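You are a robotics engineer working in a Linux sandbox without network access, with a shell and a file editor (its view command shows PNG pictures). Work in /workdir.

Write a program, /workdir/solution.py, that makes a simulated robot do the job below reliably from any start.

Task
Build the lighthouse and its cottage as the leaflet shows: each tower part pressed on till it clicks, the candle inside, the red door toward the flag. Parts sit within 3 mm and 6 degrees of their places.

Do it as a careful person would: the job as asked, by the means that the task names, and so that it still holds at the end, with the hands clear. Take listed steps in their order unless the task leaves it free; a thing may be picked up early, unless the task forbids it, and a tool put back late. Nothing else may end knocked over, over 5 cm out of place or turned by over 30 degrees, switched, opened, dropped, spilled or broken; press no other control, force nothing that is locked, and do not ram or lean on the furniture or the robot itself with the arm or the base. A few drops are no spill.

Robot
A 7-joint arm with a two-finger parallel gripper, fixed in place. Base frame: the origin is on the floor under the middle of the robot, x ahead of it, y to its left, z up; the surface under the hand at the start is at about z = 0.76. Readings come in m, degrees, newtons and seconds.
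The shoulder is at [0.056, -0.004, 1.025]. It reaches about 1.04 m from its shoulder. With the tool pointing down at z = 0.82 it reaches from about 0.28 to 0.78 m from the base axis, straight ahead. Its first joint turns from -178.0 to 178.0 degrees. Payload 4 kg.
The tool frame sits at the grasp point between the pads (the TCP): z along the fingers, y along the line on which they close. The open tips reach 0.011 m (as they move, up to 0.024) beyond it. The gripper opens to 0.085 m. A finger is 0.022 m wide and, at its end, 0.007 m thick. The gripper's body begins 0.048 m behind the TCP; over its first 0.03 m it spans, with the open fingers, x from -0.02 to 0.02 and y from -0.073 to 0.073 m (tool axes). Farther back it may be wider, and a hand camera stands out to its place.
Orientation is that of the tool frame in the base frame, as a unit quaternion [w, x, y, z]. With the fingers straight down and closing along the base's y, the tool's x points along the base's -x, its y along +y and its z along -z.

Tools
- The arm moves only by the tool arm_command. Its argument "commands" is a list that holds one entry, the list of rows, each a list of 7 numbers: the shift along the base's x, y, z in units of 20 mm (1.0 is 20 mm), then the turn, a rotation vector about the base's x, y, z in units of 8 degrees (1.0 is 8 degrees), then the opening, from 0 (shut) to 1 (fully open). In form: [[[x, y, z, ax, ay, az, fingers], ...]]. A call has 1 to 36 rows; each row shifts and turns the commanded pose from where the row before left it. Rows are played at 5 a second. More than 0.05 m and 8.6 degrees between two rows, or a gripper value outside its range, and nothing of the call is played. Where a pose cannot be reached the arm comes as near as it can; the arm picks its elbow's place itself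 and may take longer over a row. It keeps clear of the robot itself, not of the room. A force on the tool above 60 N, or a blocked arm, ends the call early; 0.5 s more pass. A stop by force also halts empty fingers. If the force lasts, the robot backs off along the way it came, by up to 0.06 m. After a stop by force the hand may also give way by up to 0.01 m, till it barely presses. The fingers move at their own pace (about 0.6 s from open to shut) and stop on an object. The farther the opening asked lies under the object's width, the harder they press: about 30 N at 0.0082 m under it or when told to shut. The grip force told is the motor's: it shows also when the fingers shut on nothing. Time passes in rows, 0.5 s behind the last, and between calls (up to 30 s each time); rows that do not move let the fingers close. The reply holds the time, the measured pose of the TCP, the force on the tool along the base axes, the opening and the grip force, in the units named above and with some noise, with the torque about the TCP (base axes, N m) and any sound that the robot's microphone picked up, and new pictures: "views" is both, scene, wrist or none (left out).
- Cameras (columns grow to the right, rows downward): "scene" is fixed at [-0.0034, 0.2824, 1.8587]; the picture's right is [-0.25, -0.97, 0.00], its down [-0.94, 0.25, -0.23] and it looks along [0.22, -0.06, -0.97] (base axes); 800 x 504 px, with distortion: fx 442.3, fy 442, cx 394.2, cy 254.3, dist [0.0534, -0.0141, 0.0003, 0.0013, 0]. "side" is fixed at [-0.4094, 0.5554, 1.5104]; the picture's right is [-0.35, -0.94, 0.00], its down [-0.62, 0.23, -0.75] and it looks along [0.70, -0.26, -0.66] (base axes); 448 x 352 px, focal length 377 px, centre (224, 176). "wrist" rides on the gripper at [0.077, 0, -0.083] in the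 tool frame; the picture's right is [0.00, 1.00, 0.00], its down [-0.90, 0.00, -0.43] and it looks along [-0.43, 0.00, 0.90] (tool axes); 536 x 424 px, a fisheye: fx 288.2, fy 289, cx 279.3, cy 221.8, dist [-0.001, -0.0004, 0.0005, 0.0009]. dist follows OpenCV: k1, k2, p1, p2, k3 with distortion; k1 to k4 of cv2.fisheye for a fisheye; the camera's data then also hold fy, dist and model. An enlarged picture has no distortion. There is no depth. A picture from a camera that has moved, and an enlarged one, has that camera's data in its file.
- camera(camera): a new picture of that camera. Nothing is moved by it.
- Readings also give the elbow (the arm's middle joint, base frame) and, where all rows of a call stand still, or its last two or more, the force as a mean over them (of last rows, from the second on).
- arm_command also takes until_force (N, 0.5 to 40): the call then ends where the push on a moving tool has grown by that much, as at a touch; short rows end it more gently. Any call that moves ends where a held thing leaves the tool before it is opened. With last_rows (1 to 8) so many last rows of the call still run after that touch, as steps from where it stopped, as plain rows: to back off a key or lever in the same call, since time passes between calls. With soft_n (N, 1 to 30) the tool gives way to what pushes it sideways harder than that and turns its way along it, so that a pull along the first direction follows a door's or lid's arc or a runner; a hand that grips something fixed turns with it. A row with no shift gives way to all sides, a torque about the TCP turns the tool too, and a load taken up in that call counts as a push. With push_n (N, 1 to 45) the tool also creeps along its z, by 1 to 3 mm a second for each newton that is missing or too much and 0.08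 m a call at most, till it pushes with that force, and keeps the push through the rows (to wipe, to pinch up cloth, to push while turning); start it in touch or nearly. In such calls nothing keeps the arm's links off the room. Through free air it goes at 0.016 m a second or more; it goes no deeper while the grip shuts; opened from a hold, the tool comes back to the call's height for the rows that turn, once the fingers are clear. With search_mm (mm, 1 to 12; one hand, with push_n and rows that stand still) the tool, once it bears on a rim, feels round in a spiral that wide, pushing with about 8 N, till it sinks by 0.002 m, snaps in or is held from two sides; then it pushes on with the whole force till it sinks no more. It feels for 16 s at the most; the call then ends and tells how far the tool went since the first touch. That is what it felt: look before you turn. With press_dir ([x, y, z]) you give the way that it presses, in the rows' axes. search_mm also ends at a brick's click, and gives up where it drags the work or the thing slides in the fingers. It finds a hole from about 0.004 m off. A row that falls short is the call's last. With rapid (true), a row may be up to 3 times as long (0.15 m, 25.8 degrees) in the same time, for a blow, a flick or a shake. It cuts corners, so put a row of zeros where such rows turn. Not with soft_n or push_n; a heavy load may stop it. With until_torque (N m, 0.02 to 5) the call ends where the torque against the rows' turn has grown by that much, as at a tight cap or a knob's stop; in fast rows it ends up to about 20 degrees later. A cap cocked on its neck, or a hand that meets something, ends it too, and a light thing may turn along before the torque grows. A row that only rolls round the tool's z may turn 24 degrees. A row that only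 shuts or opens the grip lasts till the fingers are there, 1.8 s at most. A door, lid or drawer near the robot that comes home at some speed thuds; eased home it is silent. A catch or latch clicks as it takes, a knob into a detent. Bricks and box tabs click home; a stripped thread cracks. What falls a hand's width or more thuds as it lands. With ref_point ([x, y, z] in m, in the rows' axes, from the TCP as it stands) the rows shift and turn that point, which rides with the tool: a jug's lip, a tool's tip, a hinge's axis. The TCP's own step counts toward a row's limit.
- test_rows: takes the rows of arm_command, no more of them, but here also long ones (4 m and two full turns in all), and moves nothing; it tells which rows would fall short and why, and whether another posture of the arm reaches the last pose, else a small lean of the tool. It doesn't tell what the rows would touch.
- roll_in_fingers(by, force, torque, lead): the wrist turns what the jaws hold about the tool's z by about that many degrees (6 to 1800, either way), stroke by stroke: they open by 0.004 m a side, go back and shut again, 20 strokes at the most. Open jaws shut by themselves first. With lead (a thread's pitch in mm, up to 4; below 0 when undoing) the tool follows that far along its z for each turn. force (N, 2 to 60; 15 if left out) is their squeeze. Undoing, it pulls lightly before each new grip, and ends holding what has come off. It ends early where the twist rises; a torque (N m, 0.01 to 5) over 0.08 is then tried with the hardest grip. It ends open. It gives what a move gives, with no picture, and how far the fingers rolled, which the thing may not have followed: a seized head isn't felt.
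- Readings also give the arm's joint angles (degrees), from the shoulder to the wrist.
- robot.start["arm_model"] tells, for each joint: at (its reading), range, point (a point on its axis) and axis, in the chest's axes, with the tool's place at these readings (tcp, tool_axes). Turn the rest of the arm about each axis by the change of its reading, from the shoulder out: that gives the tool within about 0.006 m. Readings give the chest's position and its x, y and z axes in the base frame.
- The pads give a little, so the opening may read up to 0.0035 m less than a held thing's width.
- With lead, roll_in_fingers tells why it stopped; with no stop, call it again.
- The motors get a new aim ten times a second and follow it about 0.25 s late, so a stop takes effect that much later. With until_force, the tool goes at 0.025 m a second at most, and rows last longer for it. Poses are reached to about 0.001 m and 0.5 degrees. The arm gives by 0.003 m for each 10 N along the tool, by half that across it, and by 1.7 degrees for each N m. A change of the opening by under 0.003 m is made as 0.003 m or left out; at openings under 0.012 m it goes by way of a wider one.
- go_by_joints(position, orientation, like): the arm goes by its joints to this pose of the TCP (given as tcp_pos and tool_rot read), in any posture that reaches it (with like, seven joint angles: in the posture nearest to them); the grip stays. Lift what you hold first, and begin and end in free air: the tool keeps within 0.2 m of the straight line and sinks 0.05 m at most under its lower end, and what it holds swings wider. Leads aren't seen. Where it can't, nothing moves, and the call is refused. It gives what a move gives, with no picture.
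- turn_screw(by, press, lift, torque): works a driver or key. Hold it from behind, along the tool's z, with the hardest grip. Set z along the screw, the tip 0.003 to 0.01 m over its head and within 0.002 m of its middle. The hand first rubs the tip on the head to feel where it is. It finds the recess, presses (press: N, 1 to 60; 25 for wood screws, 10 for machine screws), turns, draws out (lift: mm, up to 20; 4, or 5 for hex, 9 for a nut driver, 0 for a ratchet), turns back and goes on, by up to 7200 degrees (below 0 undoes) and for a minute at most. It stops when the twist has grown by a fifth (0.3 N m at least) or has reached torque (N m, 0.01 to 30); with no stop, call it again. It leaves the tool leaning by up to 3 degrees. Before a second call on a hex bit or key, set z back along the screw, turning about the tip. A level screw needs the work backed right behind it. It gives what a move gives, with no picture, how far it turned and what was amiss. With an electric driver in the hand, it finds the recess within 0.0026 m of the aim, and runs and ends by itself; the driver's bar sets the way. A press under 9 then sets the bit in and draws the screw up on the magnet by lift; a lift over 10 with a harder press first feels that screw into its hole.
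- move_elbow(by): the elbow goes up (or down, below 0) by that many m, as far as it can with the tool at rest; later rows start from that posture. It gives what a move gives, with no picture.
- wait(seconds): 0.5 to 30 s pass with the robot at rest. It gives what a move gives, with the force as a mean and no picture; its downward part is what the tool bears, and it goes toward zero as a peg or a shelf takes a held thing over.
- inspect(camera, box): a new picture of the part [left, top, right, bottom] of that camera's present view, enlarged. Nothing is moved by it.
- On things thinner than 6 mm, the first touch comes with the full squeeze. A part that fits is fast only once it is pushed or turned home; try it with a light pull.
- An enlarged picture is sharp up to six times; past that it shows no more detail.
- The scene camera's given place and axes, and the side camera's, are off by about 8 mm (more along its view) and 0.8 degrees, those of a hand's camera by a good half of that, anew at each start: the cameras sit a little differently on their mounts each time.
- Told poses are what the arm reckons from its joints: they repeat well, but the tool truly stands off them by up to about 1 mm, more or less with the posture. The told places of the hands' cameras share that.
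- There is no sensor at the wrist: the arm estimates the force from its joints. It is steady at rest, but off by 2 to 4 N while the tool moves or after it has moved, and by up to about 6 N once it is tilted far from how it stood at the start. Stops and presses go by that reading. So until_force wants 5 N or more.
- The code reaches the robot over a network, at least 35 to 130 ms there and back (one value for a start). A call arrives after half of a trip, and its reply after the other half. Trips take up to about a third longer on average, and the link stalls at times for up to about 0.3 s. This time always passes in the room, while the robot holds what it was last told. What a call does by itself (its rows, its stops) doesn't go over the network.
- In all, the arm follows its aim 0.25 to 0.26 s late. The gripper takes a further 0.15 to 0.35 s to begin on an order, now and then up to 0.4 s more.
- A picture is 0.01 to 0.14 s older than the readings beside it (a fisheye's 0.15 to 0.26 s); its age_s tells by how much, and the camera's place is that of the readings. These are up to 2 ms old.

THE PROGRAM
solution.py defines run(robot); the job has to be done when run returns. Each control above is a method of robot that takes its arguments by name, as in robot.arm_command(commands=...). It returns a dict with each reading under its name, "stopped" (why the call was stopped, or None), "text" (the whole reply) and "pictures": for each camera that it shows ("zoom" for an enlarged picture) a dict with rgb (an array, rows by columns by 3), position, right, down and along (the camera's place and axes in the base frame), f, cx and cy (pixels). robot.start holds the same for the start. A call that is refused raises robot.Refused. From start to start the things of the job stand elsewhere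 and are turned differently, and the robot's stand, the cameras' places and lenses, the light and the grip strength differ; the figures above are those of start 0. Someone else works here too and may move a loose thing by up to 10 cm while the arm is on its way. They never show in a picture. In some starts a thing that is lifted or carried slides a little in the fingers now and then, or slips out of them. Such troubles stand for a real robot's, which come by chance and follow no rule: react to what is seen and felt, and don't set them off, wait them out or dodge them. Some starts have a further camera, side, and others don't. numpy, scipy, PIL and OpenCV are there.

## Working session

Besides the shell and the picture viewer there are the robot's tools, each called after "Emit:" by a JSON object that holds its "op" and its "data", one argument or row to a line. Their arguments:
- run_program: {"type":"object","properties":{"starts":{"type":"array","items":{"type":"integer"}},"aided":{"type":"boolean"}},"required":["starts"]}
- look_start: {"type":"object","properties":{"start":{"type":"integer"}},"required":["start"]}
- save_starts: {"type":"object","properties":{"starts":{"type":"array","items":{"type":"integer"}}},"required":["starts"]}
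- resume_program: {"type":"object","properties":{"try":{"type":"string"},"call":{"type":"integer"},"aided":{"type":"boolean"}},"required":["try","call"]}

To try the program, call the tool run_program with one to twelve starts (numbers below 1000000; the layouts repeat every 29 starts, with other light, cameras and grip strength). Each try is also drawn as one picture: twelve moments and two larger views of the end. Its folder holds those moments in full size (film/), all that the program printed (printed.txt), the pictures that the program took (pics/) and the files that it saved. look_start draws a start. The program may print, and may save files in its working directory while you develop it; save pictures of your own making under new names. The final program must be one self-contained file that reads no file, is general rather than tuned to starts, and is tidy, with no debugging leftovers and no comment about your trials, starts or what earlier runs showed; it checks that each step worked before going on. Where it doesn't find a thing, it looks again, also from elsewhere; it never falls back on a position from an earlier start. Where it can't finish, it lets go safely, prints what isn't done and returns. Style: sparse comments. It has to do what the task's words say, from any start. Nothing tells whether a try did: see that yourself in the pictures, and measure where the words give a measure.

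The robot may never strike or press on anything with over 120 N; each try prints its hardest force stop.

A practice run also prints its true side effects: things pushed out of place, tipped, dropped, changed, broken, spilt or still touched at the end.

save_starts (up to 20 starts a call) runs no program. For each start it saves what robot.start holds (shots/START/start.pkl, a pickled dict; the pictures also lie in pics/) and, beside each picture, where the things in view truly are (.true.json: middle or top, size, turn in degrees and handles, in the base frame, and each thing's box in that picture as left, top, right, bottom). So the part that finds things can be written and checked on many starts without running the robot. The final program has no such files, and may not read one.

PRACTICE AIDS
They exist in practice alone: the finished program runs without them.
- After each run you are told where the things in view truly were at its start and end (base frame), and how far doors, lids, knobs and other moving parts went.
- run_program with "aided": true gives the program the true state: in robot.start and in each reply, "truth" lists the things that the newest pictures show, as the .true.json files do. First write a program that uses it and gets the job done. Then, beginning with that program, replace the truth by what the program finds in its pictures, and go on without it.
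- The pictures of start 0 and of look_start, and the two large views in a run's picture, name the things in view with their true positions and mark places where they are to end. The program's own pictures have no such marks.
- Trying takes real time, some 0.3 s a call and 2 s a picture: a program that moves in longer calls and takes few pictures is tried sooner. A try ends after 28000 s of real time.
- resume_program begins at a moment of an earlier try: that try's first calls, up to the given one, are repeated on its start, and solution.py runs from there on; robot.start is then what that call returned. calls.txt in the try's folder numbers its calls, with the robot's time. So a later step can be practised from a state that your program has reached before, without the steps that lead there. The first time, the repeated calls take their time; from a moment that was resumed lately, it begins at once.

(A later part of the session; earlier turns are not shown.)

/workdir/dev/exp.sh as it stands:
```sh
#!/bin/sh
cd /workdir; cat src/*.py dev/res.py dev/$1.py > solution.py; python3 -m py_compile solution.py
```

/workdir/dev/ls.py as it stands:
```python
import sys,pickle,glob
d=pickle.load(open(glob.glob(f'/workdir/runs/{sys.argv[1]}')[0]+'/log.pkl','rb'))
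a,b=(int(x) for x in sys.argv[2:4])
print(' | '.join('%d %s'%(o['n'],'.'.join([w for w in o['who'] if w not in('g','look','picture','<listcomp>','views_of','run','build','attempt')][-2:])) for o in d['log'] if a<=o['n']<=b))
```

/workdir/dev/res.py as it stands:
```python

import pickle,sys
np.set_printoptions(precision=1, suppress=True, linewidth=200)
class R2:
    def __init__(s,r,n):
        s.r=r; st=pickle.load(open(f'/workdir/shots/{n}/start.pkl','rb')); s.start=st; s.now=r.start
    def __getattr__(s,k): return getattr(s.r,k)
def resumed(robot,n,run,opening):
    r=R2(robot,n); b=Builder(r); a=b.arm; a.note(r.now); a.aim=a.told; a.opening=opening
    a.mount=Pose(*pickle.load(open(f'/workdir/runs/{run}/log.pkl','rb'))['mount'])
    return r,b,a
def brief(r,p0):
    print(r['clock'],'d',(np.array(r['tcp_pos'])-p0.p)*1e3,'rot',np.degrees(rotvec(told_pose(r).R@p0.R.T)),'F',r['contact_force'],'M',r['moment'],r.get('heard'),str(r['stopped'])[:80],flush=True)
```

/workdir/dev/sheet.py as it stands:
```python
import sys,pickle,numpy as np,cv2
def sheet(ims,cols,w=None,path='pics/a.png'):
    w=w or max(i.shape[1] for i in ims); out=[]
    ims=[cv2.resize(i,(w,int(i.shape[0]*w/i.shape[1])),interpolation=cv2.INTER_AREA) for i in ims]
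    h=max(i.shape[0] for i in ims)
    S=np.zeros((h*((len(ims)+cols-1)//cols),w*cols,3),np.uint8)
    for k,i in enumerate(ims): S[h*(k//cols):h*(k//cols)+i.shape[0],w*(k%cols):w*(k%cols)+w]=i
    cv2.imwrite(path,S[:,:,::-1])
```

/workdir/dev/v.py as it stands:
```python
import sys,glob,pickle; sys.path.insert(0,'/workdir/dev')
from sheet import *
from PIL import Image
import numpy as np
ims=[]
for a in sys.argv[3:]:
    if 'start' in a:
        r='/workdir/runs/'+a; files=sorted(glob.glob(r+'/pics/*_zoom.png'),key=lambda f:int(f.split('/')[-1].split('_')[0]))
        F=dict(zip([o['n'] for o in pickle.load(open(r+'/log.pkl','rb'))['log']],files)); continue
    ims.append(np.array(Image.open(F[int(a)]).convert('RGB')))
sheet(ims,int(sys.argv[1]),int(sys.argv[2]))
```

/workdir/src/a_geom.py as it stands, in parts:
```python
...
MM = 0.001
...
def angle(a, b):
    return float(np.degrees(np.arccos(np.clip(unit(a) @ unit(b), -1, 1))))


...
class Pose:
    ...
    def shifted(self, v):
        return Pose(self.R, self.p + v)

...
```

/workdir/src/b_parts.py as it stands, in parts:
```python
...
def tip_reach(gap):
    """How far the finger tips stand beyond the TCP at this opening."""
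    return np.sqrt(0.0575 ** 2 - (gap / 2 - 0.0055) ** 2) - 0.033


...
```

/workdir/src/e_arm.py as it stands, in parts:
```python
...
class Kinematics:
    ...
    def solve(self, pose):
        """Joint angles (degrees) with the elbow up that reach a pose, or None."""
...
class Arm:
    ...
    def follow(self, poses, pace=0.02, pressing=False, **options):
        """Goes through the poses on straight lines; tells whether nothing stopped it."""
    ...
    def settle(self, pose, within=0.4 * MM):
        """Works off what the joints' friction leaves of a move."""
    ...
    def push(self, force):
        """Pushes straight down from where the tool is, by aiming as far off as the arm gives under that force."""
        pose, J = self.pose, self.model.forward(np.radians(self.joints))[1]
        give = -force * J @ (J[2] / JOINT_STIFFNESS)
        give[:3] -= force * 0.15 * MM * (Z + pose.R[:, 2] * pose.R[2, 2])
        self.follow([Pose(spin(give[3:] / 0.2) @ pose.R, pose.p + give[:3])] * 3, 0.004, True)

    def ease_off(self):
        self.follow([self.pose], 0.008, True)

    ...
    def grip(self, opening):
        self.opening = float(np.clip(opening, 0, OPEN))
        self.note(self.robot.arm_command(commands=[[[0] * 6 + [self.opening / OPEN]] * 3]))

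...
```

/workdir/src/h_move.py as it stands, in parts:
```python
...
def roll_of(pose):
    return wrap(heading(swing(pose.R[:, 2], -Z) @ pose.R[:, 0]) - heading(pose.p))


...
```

```bash
cd /workdir; cat > dev/x3.py <<'E'
def run(robot):
    if robot.start['clock']>900:
        r,b,a=resumed(robot,14,'018_start14',0.069)
        print('q',a.joints,'elbow',a.elbow,'pose',a.pose.p*1e3,'tilt',angle(a.pose.R[:,2],-Z),'roll',roll_of(a.pose),'own',a.model.solve(a.pose))
        for i in range(2):
            o=robot.move_elbow(by=0.25); a.note(o); a.aim=a.told; print(o['text'][:300]); print('q',a.joints,a.elbow)
        pose=a.pose; q=a.model.solve(pose); x,y,z,w=Rotation.from_matrix(pose.R).as_quat()
        try:
            o=robot.go_by_joints(position=pose.p.tolist(),like=q.tolist(),orientation=[float(v) for v in (w,x,y,z)]); a.note(o); print(o['text'][:400]); print('q',a.joints,a.elbow)
        except robot.Refused as e: print('refused',e)
    else:
        r,b,a=resumed(robot,12,'018_start12',0.022); p0=a.told
        note=a.note
        def n(o): note(o); brief(o,p0)
        a.note=n
        a.push(27); a.ease_off(); top=a.pose; a.follow([top.shifted(Z*.02)]); a.grip(.076)
        g=top.shifted(-Z*(.016+tip_reach(.022)-tip_reach(.058))); a.follow([g],.004); a.settle(g); a.grip(0); g=a.pose
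        for h in range(2,25,2): a.follow([g.shifted(Z*h*MM)],.002,True)
E
dev/exp.sh x3; python3 dev/ls.py 018_start16 60 80;  python3 dev/v.py 2 600 018_start16 71 74
```

```text
62 locate.confirm | 65 locate.confirm | 68 confirm.face | 71 locate.confirm | 74 locate.confirm | 77 take.reach_for
```

View /workdir/pics/a.png

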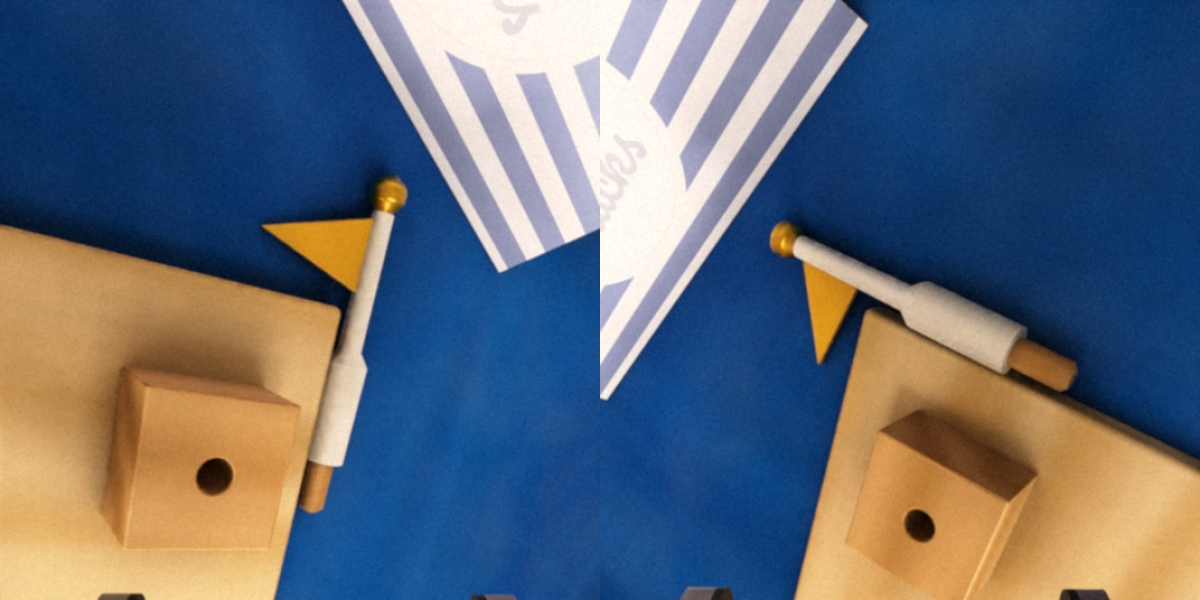

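Emit:
{"op": "resume_program", "data": {
  "try": "018_start12",
  "call": 397,
  "aided": true
}}

```text
start 12: the program ran to its end; ended at 645 s after 20 calls; force stops 0; side effects: light gallery is still touched; picture: runs/019_start12/film.png
truly, at the start (base frame, m): rocky island middle [0.492, 0.431, 0.78], turned -42.0 degrees; battery candle middle [0.673, 0.165, 0.785], turned -44.0 degrees; white cottage middle [0.721, 0.07, 0.787], turned 126.0 degrees; blue cottage roof middle [0.586, 0.138, 0.782], turned 89.0 degrees; yellow flag pole middle [0.66, 0.198, 0.773], turned -104.0 degrees; large white storey middle [0.248, 0.635, 0.788], turned 147.0 degrees; large red storey middle [0.182, 0.534, 0.788], turned 35.0 degrees; small white storey middle [0.218, 0.721, 0.788], turned 38.0 degrees; small red storey middle [0.272, 0.483, 0.788], turned 53.0 degrees; blue gallery middle [0.098, 0.622, 0.781], turned 44.0 degrees; clear lantern middle [0.671, 0.309, 0.788], turned 42.0 degrees; red dome middle [0.589, 0.261, 0.786], turned 133.0 degrees; cottage board middle [0.698, 0.164, 0.775], turned -45.0 degrees
truly, at the end (base frame, m): rocky island middle [0.492, 0.432, 0.78], turned -42.0 degrees; battery candle middle [0.673, 0.165, 0.785], turned -44.0 degrees; white cottage middle [0.532, 0.403, 0.808], turned -42.0 degrees; blue cottage roof middle [0.532, 0.403, 0.833], turned 138.0 degrees; yellow flag pole middle [0.482, 0.372, 0.822], turned -44.0 degrees; large white storey middle [0.465, 0.473, 0.814], turned 137.0 degrees; large red storey middle [0.463, 0.473, 0.87], turned 7.0 degrees; small white storey middle [0.464, 0.473, 0.902], turned 47.0 degrees; small red storey middle [0.464, 0.473, 0.934],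 turned 39.0 degrees; blue gallery middle [0.464, 0.473, 0.959], turned 16.0 degrees; clear lantern middle [0.671, 0.309, 0.788], turned 42.0 degrees; red dome middle [0.511, 0.251, 0.779], turned 121.0 degrees; lighthouse leaflet middle [0.664, 0.565, 0.893], turned -45.0 degrees; tower board middle [0.257, 0.611, 0.764], turned -50.0 degrees; striped menu card middle [0.38, 0.813, 0.802], turned -10.0 degrees; marshmallow pop middle [0.783, 0.735, 0.868], turned -46.0 degrees
619.1 d [-0.4 -0.3 -1.4] rot [-0.   0.1 -0.1] F [-0.2, -0.9, 23.6] M [-0.02, -0.15, 0.12] None None
620.5 d [-0.4 -0.2 -1.2] rot [-0.4  0.3 -0.1] F [0.9, 0.7, 3.8] M [-0.27, -0.06, 0.06] None None
621.8 d [-0.9 -0.6 18.3] rot [-0.4  0.4 -0.1] F [1.2, 1.9, 1.1] M [-0.34, 0.05, -0.1] None None
623.6 d [-1.  -0.5 18.5] rot [-0.4  0.4 -0.1] F [1.4, 2.1, 1.1] M [-0.37, 0.07, -0.1] None None
626.6 d [ -0.9   0.  -22.8] rot [-0.4  0.4 -0.1] F [0.7, 1.9, 2.6] M [-0.34, 0.21, 0.18] None None
627.6 d [ -0.2  -1.1 -21.5] rot [-0.4  0.4 -0.1] F [-1.0, 0.8, 2.0] M [-0.16, -0.02, 0.21] None None
628.6 d [ -0.3   0.1 -22.2] rot [-0.4  0.4 -0.1] F [2.1, 0.5, 1.0] M [-0.17, 0.36, 0.23] None None
630.5 d [ -0.2  -0.2 -22.1] rot [-0.5  0.5 -0.1] F [1.1, 1.3, 1.6] M [-0.33, 0.22, 0.2] None None
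631.5 d [  0.1  -0.3 -20.8] rot [-0.5  1.  -0.1] F [2.9, 1.8, 0.2] M [-0.24, 0.1, 0.12] None None
632.7 d [  0.1  -0.2 -18.6] rot [-0.5  1.  -0.1] F [1.2, 0.6, 0.7] M [-0.09, -0.12, 0.12] None None
634.0 d [ -0.1   0.  -16.3] rot [-0.5  1.  -0.1] F [0.5, 1.1, 0.9] M [-0.15, -0.29, 0.1] None None
635.2 d [ -0.2  -0.2 -15. ] rot [-0.5  1.  -0.1] F [-0.6, 1.7, 2.2] M [-0.26, -0.37, 0.01] None None
636.4 d [ -0.2  -0.2 -13.1] rot [-0.4  1.1 -0.1] F [-0.4, 1.5, 1.3] M [-0.21, -0.32, -0.02] None None
637.6 d [ -0.3  -0.5 -10.4] rot [-0.5  1.  -0.1] F [-0.2, 1.2, 1.3] M [-0.19, -0.31, -0.13] None None
638.9 d [-0.5 -0.3 -8.4] rot [-0.4  1.1 -0.1] F [-0.3, 1.9, 0.0] M [-0.35, -0.31, -0.18] None None
640.1 d [-0.4 -0.4 -6.3] rot [-0.4  1.1 -0.1] F [1.8, 0.0, -0.3] M [-0.03, -0.01, -0.2] None None
641.3 d [-0.2 -0.3 -4.1] rot [-0.4  1.1 -0.1] F [1.0, 2.2, -0.4] M [-0.32, -0.14, -0.17] None None
642.5 d [-0.2 -0.4 -2.5] rot [-0.4  1.1 -0.1] F [1.3, 0.7, 0.5] M [-0.11, -0.03, -0.18] None None
643.8 d [-0.3 -0.3 -0.3] rot [-0.4  1.1 -0.1] F [0.4, 0.4, -0.2] M [-0.12, -0.11, -0.04] None None
645.0 d [-0.3 -0.1  1.8] rot [-0.4  1.1 -0.1] F [0.6, 1.2, 0.9] M [-0.26, -0.11, -0.07] None None
```

Emit:
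{"op": "resume_program", "data": {
  "try": "018_start14",
  "call": 614,
  "aided": true
}}

```text
start 14: the program ran to its end; ended at 957 s after 3 calls; force stops 0; side effects: none; picture: runs/020_start14/film.png
truly, at the start (base frame, m): rocky island middle [0.321, 0.409, 0.78], turned 122.0 degrees; battery candle middle [0.429, 0.259, 0.78], turned 51.0 degrees; white cottage middle [0.669, 0.262, 0.787], turned -67.0 degrees; blue cottage roof middle [0.61, 0.056, 0.782], turned -36.0 degrees; yellow flag pole middle [0.699, 0.192, 0.773], turned -82.0 degrees; large white storey middle [0.222, 0.62, 0.788], turned -53.0 degrees; large red storey middle [0.026, 0.612, 0.788], turned -1.0 degrees; small white storey middle [0.128, 0.751, 0.788], turned -45.0 degrees; small red storey middle [0.093, 0.52, 0.787], turned -1.0 degrees; blue gallery middle [0.139, 0.656, 0.781], turned -45.0 degrees; clear lantern middle [0.466, 0.201, 0.788], turned -21.0 degrees; red dome middle [0.536, 0.164, 0.788], turned -147.0 degrees
truly, at the end (base frame, m): rocky island middle [0.321, 0.409, 0.78], turned 122.0 degrees; battery candle middle [0.336, 0.362, 0.957], turned 146.0 degrees; white cottage middle [0.291, 0.448, 0.808], turned 122.0 degrees; blue cottage roof middle [0.291, 0.448, 0.833], turned -58.0 degrees; yellow flag pole middle [0.347, 0.463, 0.822], turned 120.0 degrees; large white storey middle [0.337, 0.362, 0.813], turned -59.0 degrees; large red storey middle [0.337, 0.362, 0.845], turned -44.0 degrees; small white storey middle [0.336, 0.362, 0.877], turned -58.0 degrees; small red storey middle [0.336, 0.362, 0.909], turned 8.0 degrees; blue gallery middle [0.336, 0.362, 0.935], turned -73.0 degrees; clear lantern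 middle [0.336, 0.362, 0.959], turned -3.0 degrees; red dome middle [0.336, 0.362, 0.99], turned -116.0 degrees; cottage board middle [0.59, 0.194, 0.775], turned -52.0 degrees
q [ 130.4  -25.    74.8  107.9 -175.2  -56.4  129.6] elbow [0.179, -0.1252, 1.4089] pose [ 306.5  303.4 1088.1] tilt 29.740974465174485 roll -41.032672207943705 own [ 23.1   0.3  -6.5 106.2 -30.3  64.  -14.7]
clock: 945.2
tcp_pos: [0.3064, 0.3034, 1.0881]
tool_rot: [-0.256, 0.966, 0.031, -0.017]
contact_force: [1.2, -1.4, 1.7]
moment: [-0.24, 0.42, -0.01]
finger_gap: 0.0695
finger_force: 0.0
joint angles: [130.4, -25.0, 74.8, 107.9, -175.2, -56.4, 129.7]
elbow: [0.1789, -0.124, 1.4091]
out of reach, appr
q [ 130.4  -25.    74.8  107.9 -175.2  -56.4  129.7] [0.1789, -0.124, 1.4091]
clock: 946.1
tcp_pos: [0.3064, 0.3034, 1.0881]
tool_rot: [-0.256, 0.966, 0.031, -0.017]
contact_force: [1.3, -1.4, 1.7]
moment: [-0.23, 0.43, 0.0]
finger_gap: 0.0695
finger_force: 0.0
joint angles: [130.4, -25.0, 74.8, 107.9, -175.2, -56.4, 129.7]
elbow: [0.1789, -0.124, 1.4091]
out of reach, approa
q [ 130.4  -25.    74.8  107.9 -175.2  -56.4  129.7] [0.1789, -0.124, 1.4091]
clock: 956.6
tcp_pos: [0.3061, 0.3036, 1.0882]
tool_rot: [-0.258, 0.966, 0.033, -0.015]
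contact_force: [1.4, -0.7, 0.3]
moment: [-0.26, 0.38, 0.09]
finger_gap: 0.0695
finger_force: 0.0
joint angles: [28.6, -0.1, -1.1, 106.6, -30.4, 63.7, -14.5]
elbow: [0.0621, -0.005, 1.446]
chest position: [-0.0001, 0.0, 1.0249]
chest axes: [[1.0, 0.0, 0.0], [0.0, 1.0, 0.0], [0.0, 0.0, 1.0]]
q [ 28.6  -0.1  -1.1 106.6 -30.4  63.7 -14.5] [0.0621, -0.005, 1.446]
```

```bash
cd /workdir && wc -l src/*.py && cat src/a_geom.py src/b_parts.py
```

```text
  266 src/a_geom.py
  191 src/b_parts.py
  241 src/c_vision.py
  186 src/e_arm.py
   95 src/f_world.py
  163 src/g_find.py
   69 src/h_move.py
  224 src/i_plan.py
  217 src/j_scout.py
  288 src/k_job.py
 1940 total
"""Builds the toy lighthouse of the leaflet, guided by the hand camera."""
import functools
import itertools

import cv2
import numpy as np
from scipy.ndimage import map_coordinates
from scipy.optimize import least_squares
from scipy.spatial import ConvexHull
from scipy.spatial.transform import Rotation

MM = 0.001
X, Y, Z = np.eye(3)


# ---------------------------------------------------------------- geometry

def unit(v):
    v = np.asarray(v, float)
    return v / np.maximum(np.linalg.norm(v, axis=-1, keepdims=True), 1e-12)


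def spin(vector):
    return cv2.Rodrigues(np.asarray(vector, float))[0]


def turn(axis, degrees):
    return spin(unit(axis) * np.radians(degrees))


def rotvec(R):
    return Rotation.from_matrix(R).as_rotvec()


def angle(a, b):
    return float(np.degrees(np.arccos(np.clip(unit(a) @ unit(b), -1, 1))))


def swing(a, b):
    """The shortest turn that takes direction a to direction b."""
    axis = np.cross(a, b)
    if np.linalg.norm(axis) < 1e-9:
        axis = np.cross(a, X if abs(a[0]) < 0.9 else Y)
    return turn(axis, angle(a, b))


def heading(v):
    return float(np.degrees(np.arctan2(v[1], v[0])))


def wrap(degrees, period=360):
    return (degrees + period / 2) % period - period / 2


def level(v):
    return np.array([v[0], v[1], 0.0])


class Pose:
    def __init__(self, R=None, p=(0, 0, 0)):
        self.R = np.eye(3) if R is None else np.array(R, float)
        self.p = np.array(p, float)

    def __matmul__(self, other):
        return Pose(self.R @ other.R, self.R @ other.p + self.p)

    def __call__(self, points):
        return np.asarray(points, float) @ self.R.T + self.p

    def into(self, points):
        return (np.asarray(points, float) - self.p) @ self.R

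    def inv(self):
        return Pose(self.R.T, -self.R.T @ self.p)

    def shifted(self, v):
        return Pose(self.R, self.p + v)

    def turned(self, R, about):
        return Pose(R @ self.R, about + R @ (self.p - about))

    def toward(self, other, share):
        return Pose(spin(rotvec(other.R @ self.R.T) * share) @ self.R, self.p + (other.p - self.p) * share)

    def apart(self, other):
        return (float(np.linalg.norm(other.p - self.p)),
                float(np.degrees(np.linalg.norm(rotvec(other.R @ self.R.T)))))


class Cone:
    """A solid frustum on an axis along z."""

    def __init__(self, at, r0, z0, r1, z1):
        self.at, self.r0, self.z0, self.z1 = np.array([*at, 0.0]), r0, z0, z1
        self.slope = (r1 - r0) / (z1 - z0)

    def distance(self, points):
        x, y, z = (points - self.at).T
        side = (np.hypot(x, y) - self.r0 - self.slope * (np.clip(z, self.z0, self.z1) - self.z0))
        side = side / np.hypot(1, self.slope)
        ends = np.maximum(self.z0 - z, z - self.z1)
        return np.where((side > 0) & (ends > 0), np.hypot(side, ends), np.maximum(side, ends))

    def hides(self, points, eye, slack):
        p, d = points - self.at, eye - points
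        dz = np.where(np.abs(d[:, 2]) < 1e-9, 1e-9, d[:, 2])
        trim = min(slack, (self.z1 - self.z0) / 4)
        a, b = (self.z0 + trim - p[:, 2]) / dz, (self.z1 - trim - p[:, 2]) / dz
        first, last = np.maximum(np.minimum(a, b), 0), np.minimum(np.maximum(a, b), 1)
        r, dr = self.r0 - slack + self.slope * (p[:, 2] - self.z0), self.slope * dz
        A = d[:, 0] ** 2 + d[:, 1] ** 2 - dr ** 2
        B = p[:, 0] * d[:, 0] + p[:, 1] * d[:, 1] - r * dr
        C = p[:, 0] ** 2 + p[:, 1] ** 2 - r ** 2
        t = np.stack([first, last, np.clip(-B / np.maximum(A, 1e-12), first, last)])
        return (first < last) & ((A * t + 2 * B) * t + C < 0).any(0)

    def outline(self, eye):
        """The two lines along which the side turns away from the eye."""
        e = eye - self.at
        cosine = (self.r0 + self.slope * (e[2] - self.z0)) / max(np.hypot(e[0], e[1]), 1e-9)
        if abs(cosine) > 0.97:
            return []
        r1 = self.r0 + self.slope * (self.z1 - self.z0)
        sides = np.arctan2(e[1], e[0]) + np.array([-1, 1]) * np.arccos(cosine)
        outs = [np.array([np.cos(a), np.sin(a), 0]) for a in sides]
        return [(self.at + o * self.r0 + Z * self.z0, self.at + o * r1 + Z * self.z1) for o in outs]


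class Block:
    """A convex solid with flat faces."""

    def __init__(self, corners):
        self.corners = np.array(corners, float)
        self.hull = ConvexHull(self.corners)
        planes = np.unique(self.hull.equations.round(7), axis=0)
        self.normals, self.offsets = planes[:, :3], planes[:, 3]

    def distance(self, points):
        return (points @ self.normals.T + self.offsets).max(1)

    def hides(self, points, eye, slack):
        out = points @ self.normals.T + self.offsets + slack
        rate = (eye - points) @ self.normals.T
        t = -out / np.where(np.abs(rate) < 1e-12, 1e-12, rate)
        return np.where(rate < 0, t, 0).max(1).clip(0) < np.where(rate >= 0, t, 1).min(1).clip(None, 1)

    def creases(self):
        hull = self.hull
        for i, (face, near) in enumerate(zip(hull.simplices, hull.neighbors)):
            for k, j in enumerate(near):
                if j > i and hull.equations[i, :3] @ hull.equations[j, :3] < 0.99:
                    yield self.corners[np.delete(face, k)]


def box(xs, ys, zs):
    return np.array(list(itertools.product(xs, ys, zs)), float)


def along(a, b, step):
    n = max(1, int(np.linalg.norm(b - a) / step))
    return a + np.outer((np.arange(n) + 0.5) / n, b - a), np.tile(unit(b - a), (n, 1))


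def fill(triangle, step):
    n = int(max(np.linalg.norm(triangle - np.roll(triangle, 1, 0), axis=1)) / step) + 1
    return np.array([(i, j, n - i - j) for i in range(n + 1) for j in range(n + 1 - i)]) / n @ triangle


def thinned(points, size):
    return np.unique(np.round(points / size), axis=0, return_index=True)[1]


def circle(n):
    a = np.arange(n) * 2 * np.pi / n
    return np.stack([np.cos(a), np.sin(a), 0 * a], 1)


class Shape:
    """Solids, edges and coloured surface points of a thing. It is described in mm and kept in m."""

    def __init__(self, step=1.5, clear=False):
        self.step, self.clear = step * MM, clear
        self.solids = []
        self.points, self.tangents = np.zeros((0, 3)), np.zeros((0, 3))
        self.skin, self.colours = np.zeros((0, 3)), np.zeros(0, str)

    def _edge(self, points, tangents):
        self.points, self.tangents = np.vstack([self.points, points]), np.vstack([self.tangents, tangents])

    def cover(self, points, colour):
        self.skin = np.vstack([self.skin, points])
        self.colours = np.append(self.colours, [colour] * len(points))
        return self

    def ring(self, r, z, at=(0, 0)):
        out = circle(max(12, int(2 * np.pi * r * MM / self.step)))
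        self._edge((out * r + [*at, z]) * MM, np.cross(Z, out))
        return self

    def lathe(self, profile, colour="", at=(0, 0), rings=None):
        """A turned body; profile holds (radius, height) from below, rings the places with a sharp edge."""
        for i in range(len(profile)) if rings is None else rings:
            self.ring(*profile[i], at)
        closed = np.array([(0, profile[0][1]), *profile, (0, profile[-1][1])], float) * MM
        for a, b in zip(closed, closed[1:]):
            if b[1] > a[1]:
                self.solids.append(Cone(np.array(at) * MM, *a, *b))
            for r, z in np.linspace(a, b, int(np.linalg.norm(b - a) / (2.5 * self.step)) + 1, endpoint=False):
                out = circle(int(2 * np.pi * r / (2.5 * self.step)) + 3)
                self.cover(out * r + [at[0] * MM, at[1] * MM, z], colour)
        return self

    def block(self, corners, colour="", edges=True):
        solid = Block(np.array(corners, float) * MM)
        self.solids.append(solid)
        for a, b in solid.creases() if edges else ():
            self._edge(*along(a, b, self.step))
        points = np.vstack([solid.corners] + [fill(solid.corners[f], 2 * self.step) for f in solid.hull.simplices])
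        kept = np.union1d(np.arange(len(solid.corners)), thinned(points, 3 * self.step))
        return self.cover(points[kept], colour)

    def line(self, *corners):
        corners = np.array(corners, float) * MM
        for a, b in zip(corners, corners[1:]):
            self._edge(*along(a, b, self.step))
        return self

    def middle(self):
        return (self.skin.min(0) + self.skin.max(0)) / 2

    def radius(self):
        return float(np.linalg.norm(self.skin - self.middle, axis=1).max())

    def edges(self, eye):
        lines = [along(a, b, self.step) for s in self.solids if isinstance(s, Cone)
                 for a, b in s.outline(eye) if np.linalg.norm(b - a) > 1.713 * self.step]
        return (np.vstack([self.points] + [p for p, _ in lines]),
                np.vstack([self.tangents] + [t for _, t in lines]))

    def hides(self, points, eye, slack=0.15 * MM):
        hidden = np.zeros(len(points), bool)
        for solid in () if self.clear else self.solids:
            hidden |= solid.hides(points, eye, slack)
        return hidden

    def distance(self, points):
        return np.min([solid.distance(points) for solid in self.solids], 0)


class Group(Shape):
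    """Shapes that are fixed to each other; members holds (shape, pose)."""

    def __init__(self, members):
        super().__init__()
        self.members = members
        for shape, pose in members:
            self.skin, self.colours = np.vstack([self.skin, pose(shape.skin)]), np.append(self.colours, shape.colours)

    def edges(self, eye):
        found = [(pose, *shape.edges(pose.into(eye))) for shape, pose in self.members]
        return np.vstack([pose(p) for pose, p, _ in found]), np.vstack([t @ pose.R.T for pose, _, t in found])

    def hides(self, points, eye, slack=0.15 * MM):
        return np.any([shape.hides(pose.into(points), pose.into(eye), slack) for shape, pose in self.members], 0)


# ---------------------------------------------------------------- the things (mm)

BOARD_TOP, GRASS = 9 * MM, 30 * MM
TOWER_AT, COTTAGE_AT, FLAG_AT = (-49.5, 12.65), (47.9, 6.7), (17.8, -49.5)


def island_shape():
    shape = Shape().lathe([(34.05, 0), (34.05, 3.6), (24.7, 3.6), (24.7, 9.2), (23.2, 11)], "white", TOWER_AT)
    for side in (-15, 15):
        shape.lathe([(4, 0), (4, 7.3), (2.65, 9.5)], at=(COTTAGE_AT[0] + side, COTTAGE_AT[1]))
    return shape.ring(4.15, 0, FLAG_AT)


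def shore_shape():
    rim = circle(24)
    return Shape(6).block([*(rim * [128, 93, 0] - Z * 30), *(rim * [120, 85, 0] - Z * 8), *(rim * [106, 74, 0])],
                          edges=False)


def board_on_cloth():
    shape = Shape(8).block(box([-135, 135], [-120, 120], [-9, 0]))
    points = box(np.arange(-160, 161, 20), np.arange(-145, 146, 20.7), [0])
    out = (np.abs(points[:, :2]) - [135, 120]).max(1)
    return shape.cover(points[out < -10] * MM, "wood").cover(points[out > 10] * MM, "cloth")


def storey_shape(r, colour):
    return Shape().lathe([(r, 0), (r - 2, 32), (r - 6.2, 32), (r - 6.2, 37.5), (r - 7.7, 39)], colour).ring(r - 4, 0)


def cottage_shape():
    shape = Shape().block(box([-28, 28], [-20, 20], [0, 30]), "white")
    for x in (-1, 1):
        shape.lathe([(3.8, 30), (3.8, 35.5), (2.3, 37)], at=(15 * x, 0)).ring(4.2, 0, (15 * x, 0))
        for y in (-20.1, 20.1):
            shape.line(*[(x * u, y, z) for u, z in ((13, 11.4), (21, 11.4), (21, 21.8), (13, 21.8), (13, 11.4))])
    return shape


def roof_shape():
    shape = Shape().block([*box([-30.2, 30.2], [-22, 22], [0, 8.4]), (-30.2, 0, 25.8), (30.2, 0, 25.8)], "navy")
    return shape.ring(4.2, 0, (-15, 0)).ring(4.2, 0, (15, 0))


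def flag_shape():
    shape = Shape(1.2).lathe([(2.6, 0), (3.8, 1.3), (3.8, 16.6)], rings=[0])
    shape.lathe([(6.5, 16.6), (6.5, 46.8), (3.2, 51.2), (3.2, 89.5)], "white", rings=[0, 1])
    shape.lathe([(3.2, 89.5), (4.8, 92), (4.8, 96.2), (1.5, 99)], rings=[0, 3])
    pennant = [(3, 67.2), (34.2, 77.4), (3, 87.5)]
    return shape.block([(x, y, z) for x, z in pennant for y in (-1, 1)], "yellow")


def gallery_shape():
    shape = Shape().lathe([(21, 0), (29, 9.2), (29, 17.4), (17.1, 17.4), (17.1, 24)], "navy", rings=[0, 1, 2, 4])
    return shape.ring(16, 25.2).ring(12.5, 24).ring(17, 0)


def candle_shape():
    shape = Shape(1).lathe([(12.1, 0), (12.1, 19.4)], "cream", rings=[1]).ring(12.15, 0.7)
    return shape.lathe([(2, 19.4), (4.5, 25), (1.1, 33)], "yellow", rings=[1])


def lantern_shape():
    return Shape(clear=True).lathe([(20.9, 0), (20.9, 38.4)]).ring(20.9, 3.1).ring(20.9, 35).ring(17.7, 38.4)


def dome_shape():
    shape = Shape().lathe([(25.7, 0), (25.7, 11), (3.3, 28)], "red", rings=[0, 1]).ring(21.3, 0)
    return shape.lathe([(3, 28), (4.8, 31.3), (4.8, 34.8), (1, 38.3)], rings=[1, 2])


ISLAND, SHORE = island_shape(), shore_shape()
BOARD = Shape(10).block(box([-135, 135], [-120, 120], [-40, 0]))
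BOARD_ON_CLOTH = board_on_cloth()
HOLDER = Shape().block(box([-20, 20], [-20, 20], [0, 22])).ring(4.4, 22)


class Part:
    """One piece of the kit.

    seat: its pose on the island; entry: how far it slides on; period: the turn after which it looks the same.
    bands: (width, bottom, top, directions) where the pads can take it.
    rests: (tip about x, tip about y) in which it can lie, the usual one first. marks: points of its dark patches.
    press_gap: for a part that clicks, the opening at which the finger tips bear on its top.
    """

    def __init__(self, name, shape, colour, at, height, entry, bands, rests, period=0, marks=None, press_gap=None):
        self.name, self.shape, self.colour, self.bands = name, shape, colour, bands
        self.seat, self.entry = Pose(None, np.array([*at, height]) * MM), entry * MM
        self.rests = [turn(Y, about_y) @ turn(X, about_x) for about_x, about_y in rests]
        self.period, self.marks, self.press_gap, self.clicks = period, marks, press_gap, press_gap is not None
        self.round, self.stands = period <= 90, rests[0] == (0, 0)
        self.steepest = 15 if self.stands else 75
        self.pose, self.last_at = None, None
        self.placed = self.staged = self.pressed = self.handled = False
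        self.views, self.not_at, self.failed = [], [], []

    def lose(self):
        self.last_at, self.pose = self.pose.p, None

    def look(self, R):
        """Numbers that are the same for turns that give the same outline."""
        across = np.outer(R[:, 0], R[:, 0]).ravel() if self.stands else R[:, 0]
        return np.r_[R[:, 2], across * (not self.round)]

    def turns(self, thorough):
        """The ways in which it may lie on the table, also leaning on an edge."""
        rests = self.rests if thorough or not self.stands else self.rests[:1]
        yaws = [turn(Z, yaw) for yaw in np.linspace(0, 360, 2 * int(350 * self.shape.radius) + 2, endpoint=False)]
        turns = [yaw @ rest for rest in rests for yaw in yaws]
        if self.stands and (thorough or self.round):
            turns += [turn(axis, 20) @ yaw for axis in circle(8) for yaw in yaws]
        return [turns[i] for i in thinned(np.array([self.look(R) for R in turns]), 0.013)]


def kit():
    """The parts in the leaflet's order."""
    around, finely = range(0, 360, 15), range(0, 360, 5)
    pennant_in_view = [yaw for yaw in finely if abs(wrap(yaw)) <= 40]
    door = box([-3, 0, 3], [-20.1], [5, 9, 13]) * MM
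    parts = [
        Part("cottage", cottage_shape(), "white", COTTAGE_AT, 0, 9.5, [(40, 0, 30, (0, 180)), (56, 0, 30, (90, 270))],
             [(0, 0), (90, 0), (0, 90), (165, 0)], 360, door),
        Part("flag", flag_shape(), "white", FLAG_AT, -16.6, 16.6,
             [(13, 17, 47, finely), (6.4, 52, 66, finely), (7.6, 1, 16, finely), (9.6, 90, 98, pennant_in_view)],
             [(90, 10), (-90, 10)], 360),
        Part("roof", roof_shape(), "navy", COTTAGE_AT, 30, 7, [(60.4, 0, 20, (90, 270)), (44, 0, 8.4, (0, 180))],
             [(0, 0), (142, 0), (90, 0), (0, 90)], 180)]
    for i, name in enumerate(("large white storey", "large red storey", "small white storey", "small red storey")):
        r, colour = 29 - 2 * i, name.split()[1]
        pane = box([r - 0.9], [-2, 0, 2], [14, 16.5, 19]) * MM
        windows = np.vstack([pane @ turn(Z, yaw) for yaw in range(0, 360, 90)]) if colour == "white" else None
        parts.append(Part(name, storey_shape(r, colour), colour, TOWER_AT, 4 + 32 * i, 7, [(2 * r - 2, 6, 32, around)],
                          [(0, 0), (93.6, 0), (180, 0)], 90 if colour == "white" else 0, windows, 0))
    return parts + [
        Part("gallery", gallery_shape(), "navy", TOWER_AT, 132, 7, [(58, 9, 18, around)],
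             [(0, 0), (180, 0), (90, 0), (45, 0), (150, 0)], press_gap=22),
        Part("candle", candle_shape(), "cream", TOWER_AT, 150, 7, [(24, 0, 19, around)], [(0, 0), (90, 0)]),
        Part("lantern", lantern_shape(), "", TOWER_AT, 150, 7, [(42, 8, 38, around)], [(0, 0), (90, 0)], press_gap=30),
        Part("dome", dome_shape(), "red", TOWER_AT, 181, 7, [(51.4, 0, 11, around)],
             [(0, 0), (133, 0), (90, 0)], press_gap=0)]


# ---------------------------------------------------------------- the hand (mm, tool frame)

OPEN = 0.085
CAMERA = Pose([[0, -0.9026, -0.4305], [1, 0, 0], [0, -0.4305, 0.9026]], (0.077, 0, -0.083))


def tip_reach(gap):
    """How far the finger tips stand beyond the TCP at this opening."""
    return np.sqrt(0.0575 ** 2 - (gap / 2 - 0.0055) ** 2) - 0.033


@functools.lru_cache(maxsize=None)
def hand_shape(gap):
    half, tip = gap / 2, tip_reach(gap * MM) / MM
    shape = Shape(1.3)
    for side in ([1, 1, 1], [1, -1, 1]):
        shape.block(box([-11, 11], [half, half + 7], [tip - 38, tip]) * side, "finger", False)
        shape.block(box([-7.5, 7.5], [half + 7, half + 13.5], [tip - 45, tip - 6]) * side, "finger", False)
    shape.step = 2.5 * MM
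    for side in ([1, 1, 1], [1, -1, 1]):
        knee = box([-13.5, 13.5], [half + 1.5, half + 14], [tip - 39, tip - 48])
        shape.block(np.vstack([knee, box([-19.5, 19.5], [7, 19], [-78])]) * side, "link", False)
        elbow = box([-11, 11], [half + 12, half + 32], [tip - 46, tip - 58])
        shape.block(np.vstack([elbow, box([-11, 11], [35, 59 + gap / 9], [-82 - gap / 9])]) * side, "link", False)
    return shape.block([*box([-16, 16], [-18, 18], [-48]), *box([-31, 31], [-37, 37], [-82])], "link", False)


def hand(gap):
    return hand_shape(round(gap / MM))


def wrist_points():
    shape = Shape(4).lathe([(38, -350), (38, -82)])
    shape.block([*box([54, 84], [-13, 13], [-117, -83]), *box([30, 40], [-6, 6], [-120])])
    return shape.block(box([30, 67], [-42, 42], [-162, -128])).block(box([-51, -30], [-15, 15], [-119, -79])).skin


WRIST = wrist_points()


@functools.lru_cache(maxsize=None)
def hand_cloud(gap):
    """Points on the hand at an opening in mm, and the berth that each should keep."""
    shape = hand_shape(gap)
    berth = np.r_[np.where(shape.colours == "finger", 0, 2 * MM), np.full(len(WRIST), 6 * MM)]
    return np.vstack([shape.skin, WRIST]), berth
```

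```bash
cd /workdir && cat src/e_arm.py src/h_move.py
```

```text
# ---------------------------------------------------------------- the arm

SPAN = 0.732
JOINT_STIFFNESS = np.array([1150, 1150, 1150, 1150, 575, 575, 575])  # N m / rad


class Trouble(Exception):
    """A step did not go as planned."""


class Kinematics:
    def __init__(self, start):
        model = start["arm_model"]
        chest = Pose(np.array(start["chest axes"]).T, start["chest position"])
        self.zero, self.limits = np.radians(model["at"]), np.radians(model["range"])
        self.points, self.axes = chest(model["point"]), unit(np.array(model["axis"]) @ chest.R.T)
        self.tool = told_pose(start)

    def forward(self, q):
        R, p = np.eye(3), np.zeros(3)
        points, axes = np.zeros((7, 3)), np.zeros((7, 3))
        for i in range(7):
            points[i], axes[i] = R @ self.points[i] + p, R @ self.axes[i]
            R = R @ spin(self.axes[i] * (q[i] - self.zero[i]))
            p = points[i] - R @ self.points[i]
        tool = Pose(R, p) @ self.tool
        return tool, np.vstack([np.cross(axes, tool.p - points).T, 0.2 * axes.T])

    def descend(self, pose, q):
        low, high = self.limits.T + np.radians([[5, 5, 5, 8, 5, 4, 8], [-5, -5, -5, -5, -5, -4, -8]])
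        for i in range(40):
            tool, J = self.forward(q)
            error = np.r_[pose.p - tool.p, 0.2 * cv2.Rodrigues(pose.R @ tool.R.T)[0][:, 0]]
            if np.linalg.norm(error) < 0.7 * MM:
                return q
            inverse = J.T @ np.linalg.inv(J @ J.T + 2e-4 * np.eye(6))
            upright = -0.3 * q * [0, 0, 1, 0, 0, 0, 0] * (i < 6)
            step = inverse @ error + upright - inverse @ (J @ upright)
            q = np.clip(q + step / max(1, np.abs(step).max() / 0.6), low, high)
        return None

    def wrist(self, tcp, direction):
        """Where the wrist is, seen from the shoulder."""
        return tcp - direction * np.linalg.norm(self.tool.p - self.points[5]) - self.points[1]

    def pulled_in(self, pose):
        wrist = self.wrist(pose.p, pose.R[:, 2])
        over = np.hypot(*wrist[:2]) - np.sqrt(max(SPAN ** 2 - wrist[2] ** 2, 0.01))
        return pose.shifted(-max(over, 0) * unit(level(wrist)))

    def solve(self, pose):
        """Joint angles (degrees) with the elbow up that reach a pose, or None."""
        wrist = self.wrist(pose.p, pose.R[:, 2])
        if not 0.25 < np.linalg.norm(wrist) < SPAN:
            return None
        found = []
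        for roll, bend in ((0, 60), (0, -50), (90, 50), (-90, 50)):
            q = np.radians([heading(wrist), 45, 0, 75, roll, bend, 0])
            for last in (0, 120, -120):
                trial = np.r_[q[:6], np.radians(last)]
                if self.forward(trial)[0].R[:, 0] @ pose.R[:, 0] > self.forward(q)[0].R[:, 0] @ pose.R[:, 0]:
                    q = trial
            q = self.descend(pose, q)
            if q is not None:
                found.append(np.degrees(q))
                if abs(found[-1][4]) < 60:
                    break
        return min(found, key=strain, default=None)


def strain(q):
    """How awkward a posture is: 0 is easy, 1 is near a joint's end."""
    over = np.maximum([abs(q[2]) - 30, 35 - q[3], q[3] - 125, abs(q[4]) - 70, abs(q[5]) - 100, abs(q[6]) - 110], 0)
    return float(np.sum((over / [60, 25, 15, 90, 15, 55]) ** 2))


def told_pose(reply):
    w, x, y, z = reply["tool_rot"]
    return Pose(Rotation.from_quat([x, y, z, w]).as_matrix(), reply["tcp_pos"])


class Arm:
    """Moves the tool. Poses are those that the hand camera implies; drift is their offset from the told ones."""

    def __init__(self, robot):
        self.robot, self.model, self.lens = robot, Kinematics(robot.start), robot.start["pictures"]["wrist"]
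        self.frame = np.array(self.lens["rgb"].shape[1::-1])
        self.mount, self.drift, self.snaps = Pose(), np.zeros(3), 0
        self.note(robot.start)
        self.aim, self.opening = self.told, min(self.gap, OPEN)

    def note(self, reply):
        self.told, self.gap = told_pose(reply), reply["finger_gap"]
        self.force, self.joints = np.array(reply["contact_force"]), np.array(reply["joint angles"])
        self.elbow, self.stopped = reply["elbow"], reply["stopped"]
        heard = str(reply.get("heard"))
        self.snaps += heard.count("snap") + heard.count("click") - heard.count("pop")

    @property
    def pose(self):
        return self.told.shifted(-self.drift)

    def rows(self, poses, pace, turn_pace):
        rows, last = [], self.aim
        for pose in poses:
            pose = pose.shifted(self.drift)
            shift, twist = pose.p - last.p, np.degrees(rotvec(pose.R @ last.R.T))
            n = int(max(np.linalg.norm(shift) / pace, np.linalg.norm(twist) / turn_pace)) + 1
            rows += [[*map(float, shift / n / 0.02), *map(float, twist / n / 8), float(self.opening / OPEN)]] * n
            last = pose
        return rows

    def can_follow(self, poses):
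        return "every row" in self.robot.test_rows(commands=[self.rows(poses, 1, 170)])["text"]

    def follow(self, poses, pace=0.02, pressing=False, **options):
        """Goes through the poses on straight lines; tells whether nothing stopped it."""
        rows = self.rows(poses, pace, 7.5)
        rows.append([0] * 6 + rows[0][6:])
        for i in range(0, len(rows), 36):
            self.note(self.robot.arm_command(commands=[rows[i:i + 36]], **options))
            if self.stopped:
                self.aim = self.told
                return False
        self.aim = poses[-1].shifted(self.drift)
        distance, degrees = self.aim.apart(self.told)
        if not pressing and (distance > 2.5 * MM or degrees > 1.2) and np.linalg.norm(self.force) < 7:
            self.aim = self.told
        return True

    def settle(self, pose, within=0.4 * MM):
        """Works off what the joints' friction leaves of a move."""
        for _ in range(4):
            error = pose.p - self.pose.p
            twist = rotvec(pose.R @ self.pose.R.T)
            if np.linalg.norm(error * [1, 1, 0.5]) < within and np.linalg.norm(twist) < np.radians(0.5):
                break
            if not self.follow([Pose(spin(0.8 * twist) @ self.aim.R, self.aim.p - self.drift + 0.8 * error)]):
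                break

    def push(self, force):
        """Pushes straight down from where the tool is, by aiming as far off as the arm gives under that force."""
        pose, J = self.pose, self.model.forward(np.radians(self.joints))[1]
        give = -force * J @ (J[2] / JOINT_STIFFNESS)
        give[:3] -= force * 0.15 * MM * (Z + pose.R[:, 2] * pose.R[2, 2])
        self.follow([Pose(spin(give[3:] / 0.2) @ pose.R, pose.p + give[:3])] * 3, 0.004, True)

    def ease_off(self):
        self.follow([self.pose], 0.008, True)

    def feel_for_hole(self):
        self.ease_off()
        rows = [[0] * 6 + [self.opening / OPEN]] * 10
        self.note(self.robot.arm_command(commands=[rows], push_n=11, press_dir=[0, 0, -1], search_mm=4))
        self.aim = self.told

    def grip(self, opening):
        self.opening = float(np.clip(opening, 0, OPEN))
        self.note(self.robot.arm_command(commands=[[[0] * 6 + [self.opening / OPEN]] * 3]))

    def raise_elbow(self):
        try:
            self.note(self.robot.move_elbow(by=0.25))
        except self.robot.Refused:
            return
        self.aim = self.told

    def picture(self, corners):
        view = View(self.robot.inspect(camera="wrist", box=[int(c) for c in corners])["pictures"]["zoom"])
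        view.tool, view.gap = Pose(self.told.R, view.told.p - self.told.R @ CAMERA.p), self.gap
        view.correct(self.mount)
        self.drift = self.told.p - view.tool.p
        return view

    def look(self, point, half):
        """An enlarged picture from the hand camera that spans so far round a point."""
        v = (self.pose @ self.mount @ CAMERA).into(point)
        centre = unit(v[:2]) * np.radians(angle(v, Z)) * self.lens["f"] + [self.lens["cx"], self.lens["cy"]]
        reach = min(np.arctan(half / np.linalg.norm(v)) * self.lens["f"], 170)
        centre = np.clip(centre, 60, self.frame - 60)
        return self.picture(np.r_[np.maximum(centre - reach, 0), np.minimum(centre + reach, self.frame)])

    def look_wide(self):
        return self.picture(np.tile(self.frame, 2) * [0.04, 0, 0.96, 0.71])


# ---------------------------------------------------------------- getting about

DOWN = np.diag([1.0, -1, -1])
HOVER = 0.025


def hand_turn(direction, roll, at):
    """The tool's axes for fingers along direction; at roll 0 the camera is on the side away from the robot."""
    return swing(-Z, direction) @ turn(Z, heading(at) + roll) @ DOWN


def roll_of(pose):
    return wrap(heading(swing(pose.R[:, 2], -Z) @ pose.R[:, 0]) - heading(pose.p))


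class Mover(Arm):
    """Takes the hand, and what it holds, round the known things."""

    def __init__(self, robot, world):
        super().__init__(robot)
        self.world, self.load = world, np.zeros((0, 3))

    def route(self, goal, floor, whole_turn):
        start = self.pose
        roll, rolled = roll_of(start), roll_of(goal) + whole_turn - roll_of(start)
        first, last = start.R[:, 2], goal.R[:, 2]
        n = int(max(start.apart(goal)[0] / 0.035, abs(rolled) / 14, angle(first, last) / 7)) + 1
        poses = []
        for share in np.linspace(0, 1, n + 1):
            p = start.p + (goal.p - start.p) * share
            p[2] = max(p[2], floor)
            poses.append(self.model.pulled_in(Pose(hand_turn(unit(first + (last - first) * share),
                                                             roll + rolled * share, p), p)))
        return poses

    def berth(self, poses):
        points = hand_cloud(round(max(self.gap, self.opening) / MM))[0]
        points = np.vstack([points[thinned(points, 0.012)], self.load])
        points = np.vstack([pose(points) for pose in poses])
        return self.world.room(points, self.world.bodies()).min()

    def travel(self, goal, berth=0.025):
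        """Goes to a pose in free air on the lowest clear way."""
        if abs(self.joints[2]) > 35:
            self.raise_elbow()
        low = min(self.pose.p[2], goal.p[2])
        for whole_turn in (0, -360 * np.sign(roll_of(goal) - roll_of(self.pose))):
            for floor in low + np.arange(0, 0.36, 0.02):
                poses = self.route(goal, floor, whole_turn)
                if self.berth(poses) >= berth:
                    break
            if self.can_follow(poses + [goal]):
                if not self.follow(poses + [goal], 0.036):
                    raise Trouble("the arm was stopped on its way")
                return
        raise Trouble("the arm finds no way")

    def vantage(self, point, distance, side=Z, roll=0):
        """A pose from which the camera sees a point from about that side, or None."""
        for pull, farther, extra in itertools.product((0, 0.15, 0.3, 0.45, 0.6, 0.8), (1, 1.25), (0, 35, -35)):
            back = unit(unit(side) - pull * unit(level(point)))
            R = hand_turn(-back, roll + extra, point) @ turn(Y, 12)
            pose = Pose(R, point + back * distance * farther - R @ CAMERA.p)
            joints = self.model.solve(pose)
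            if joints is not None and strain(joints) < 0.5 and self.berth([pose]) > 0.025:
                return pose
        return None
```

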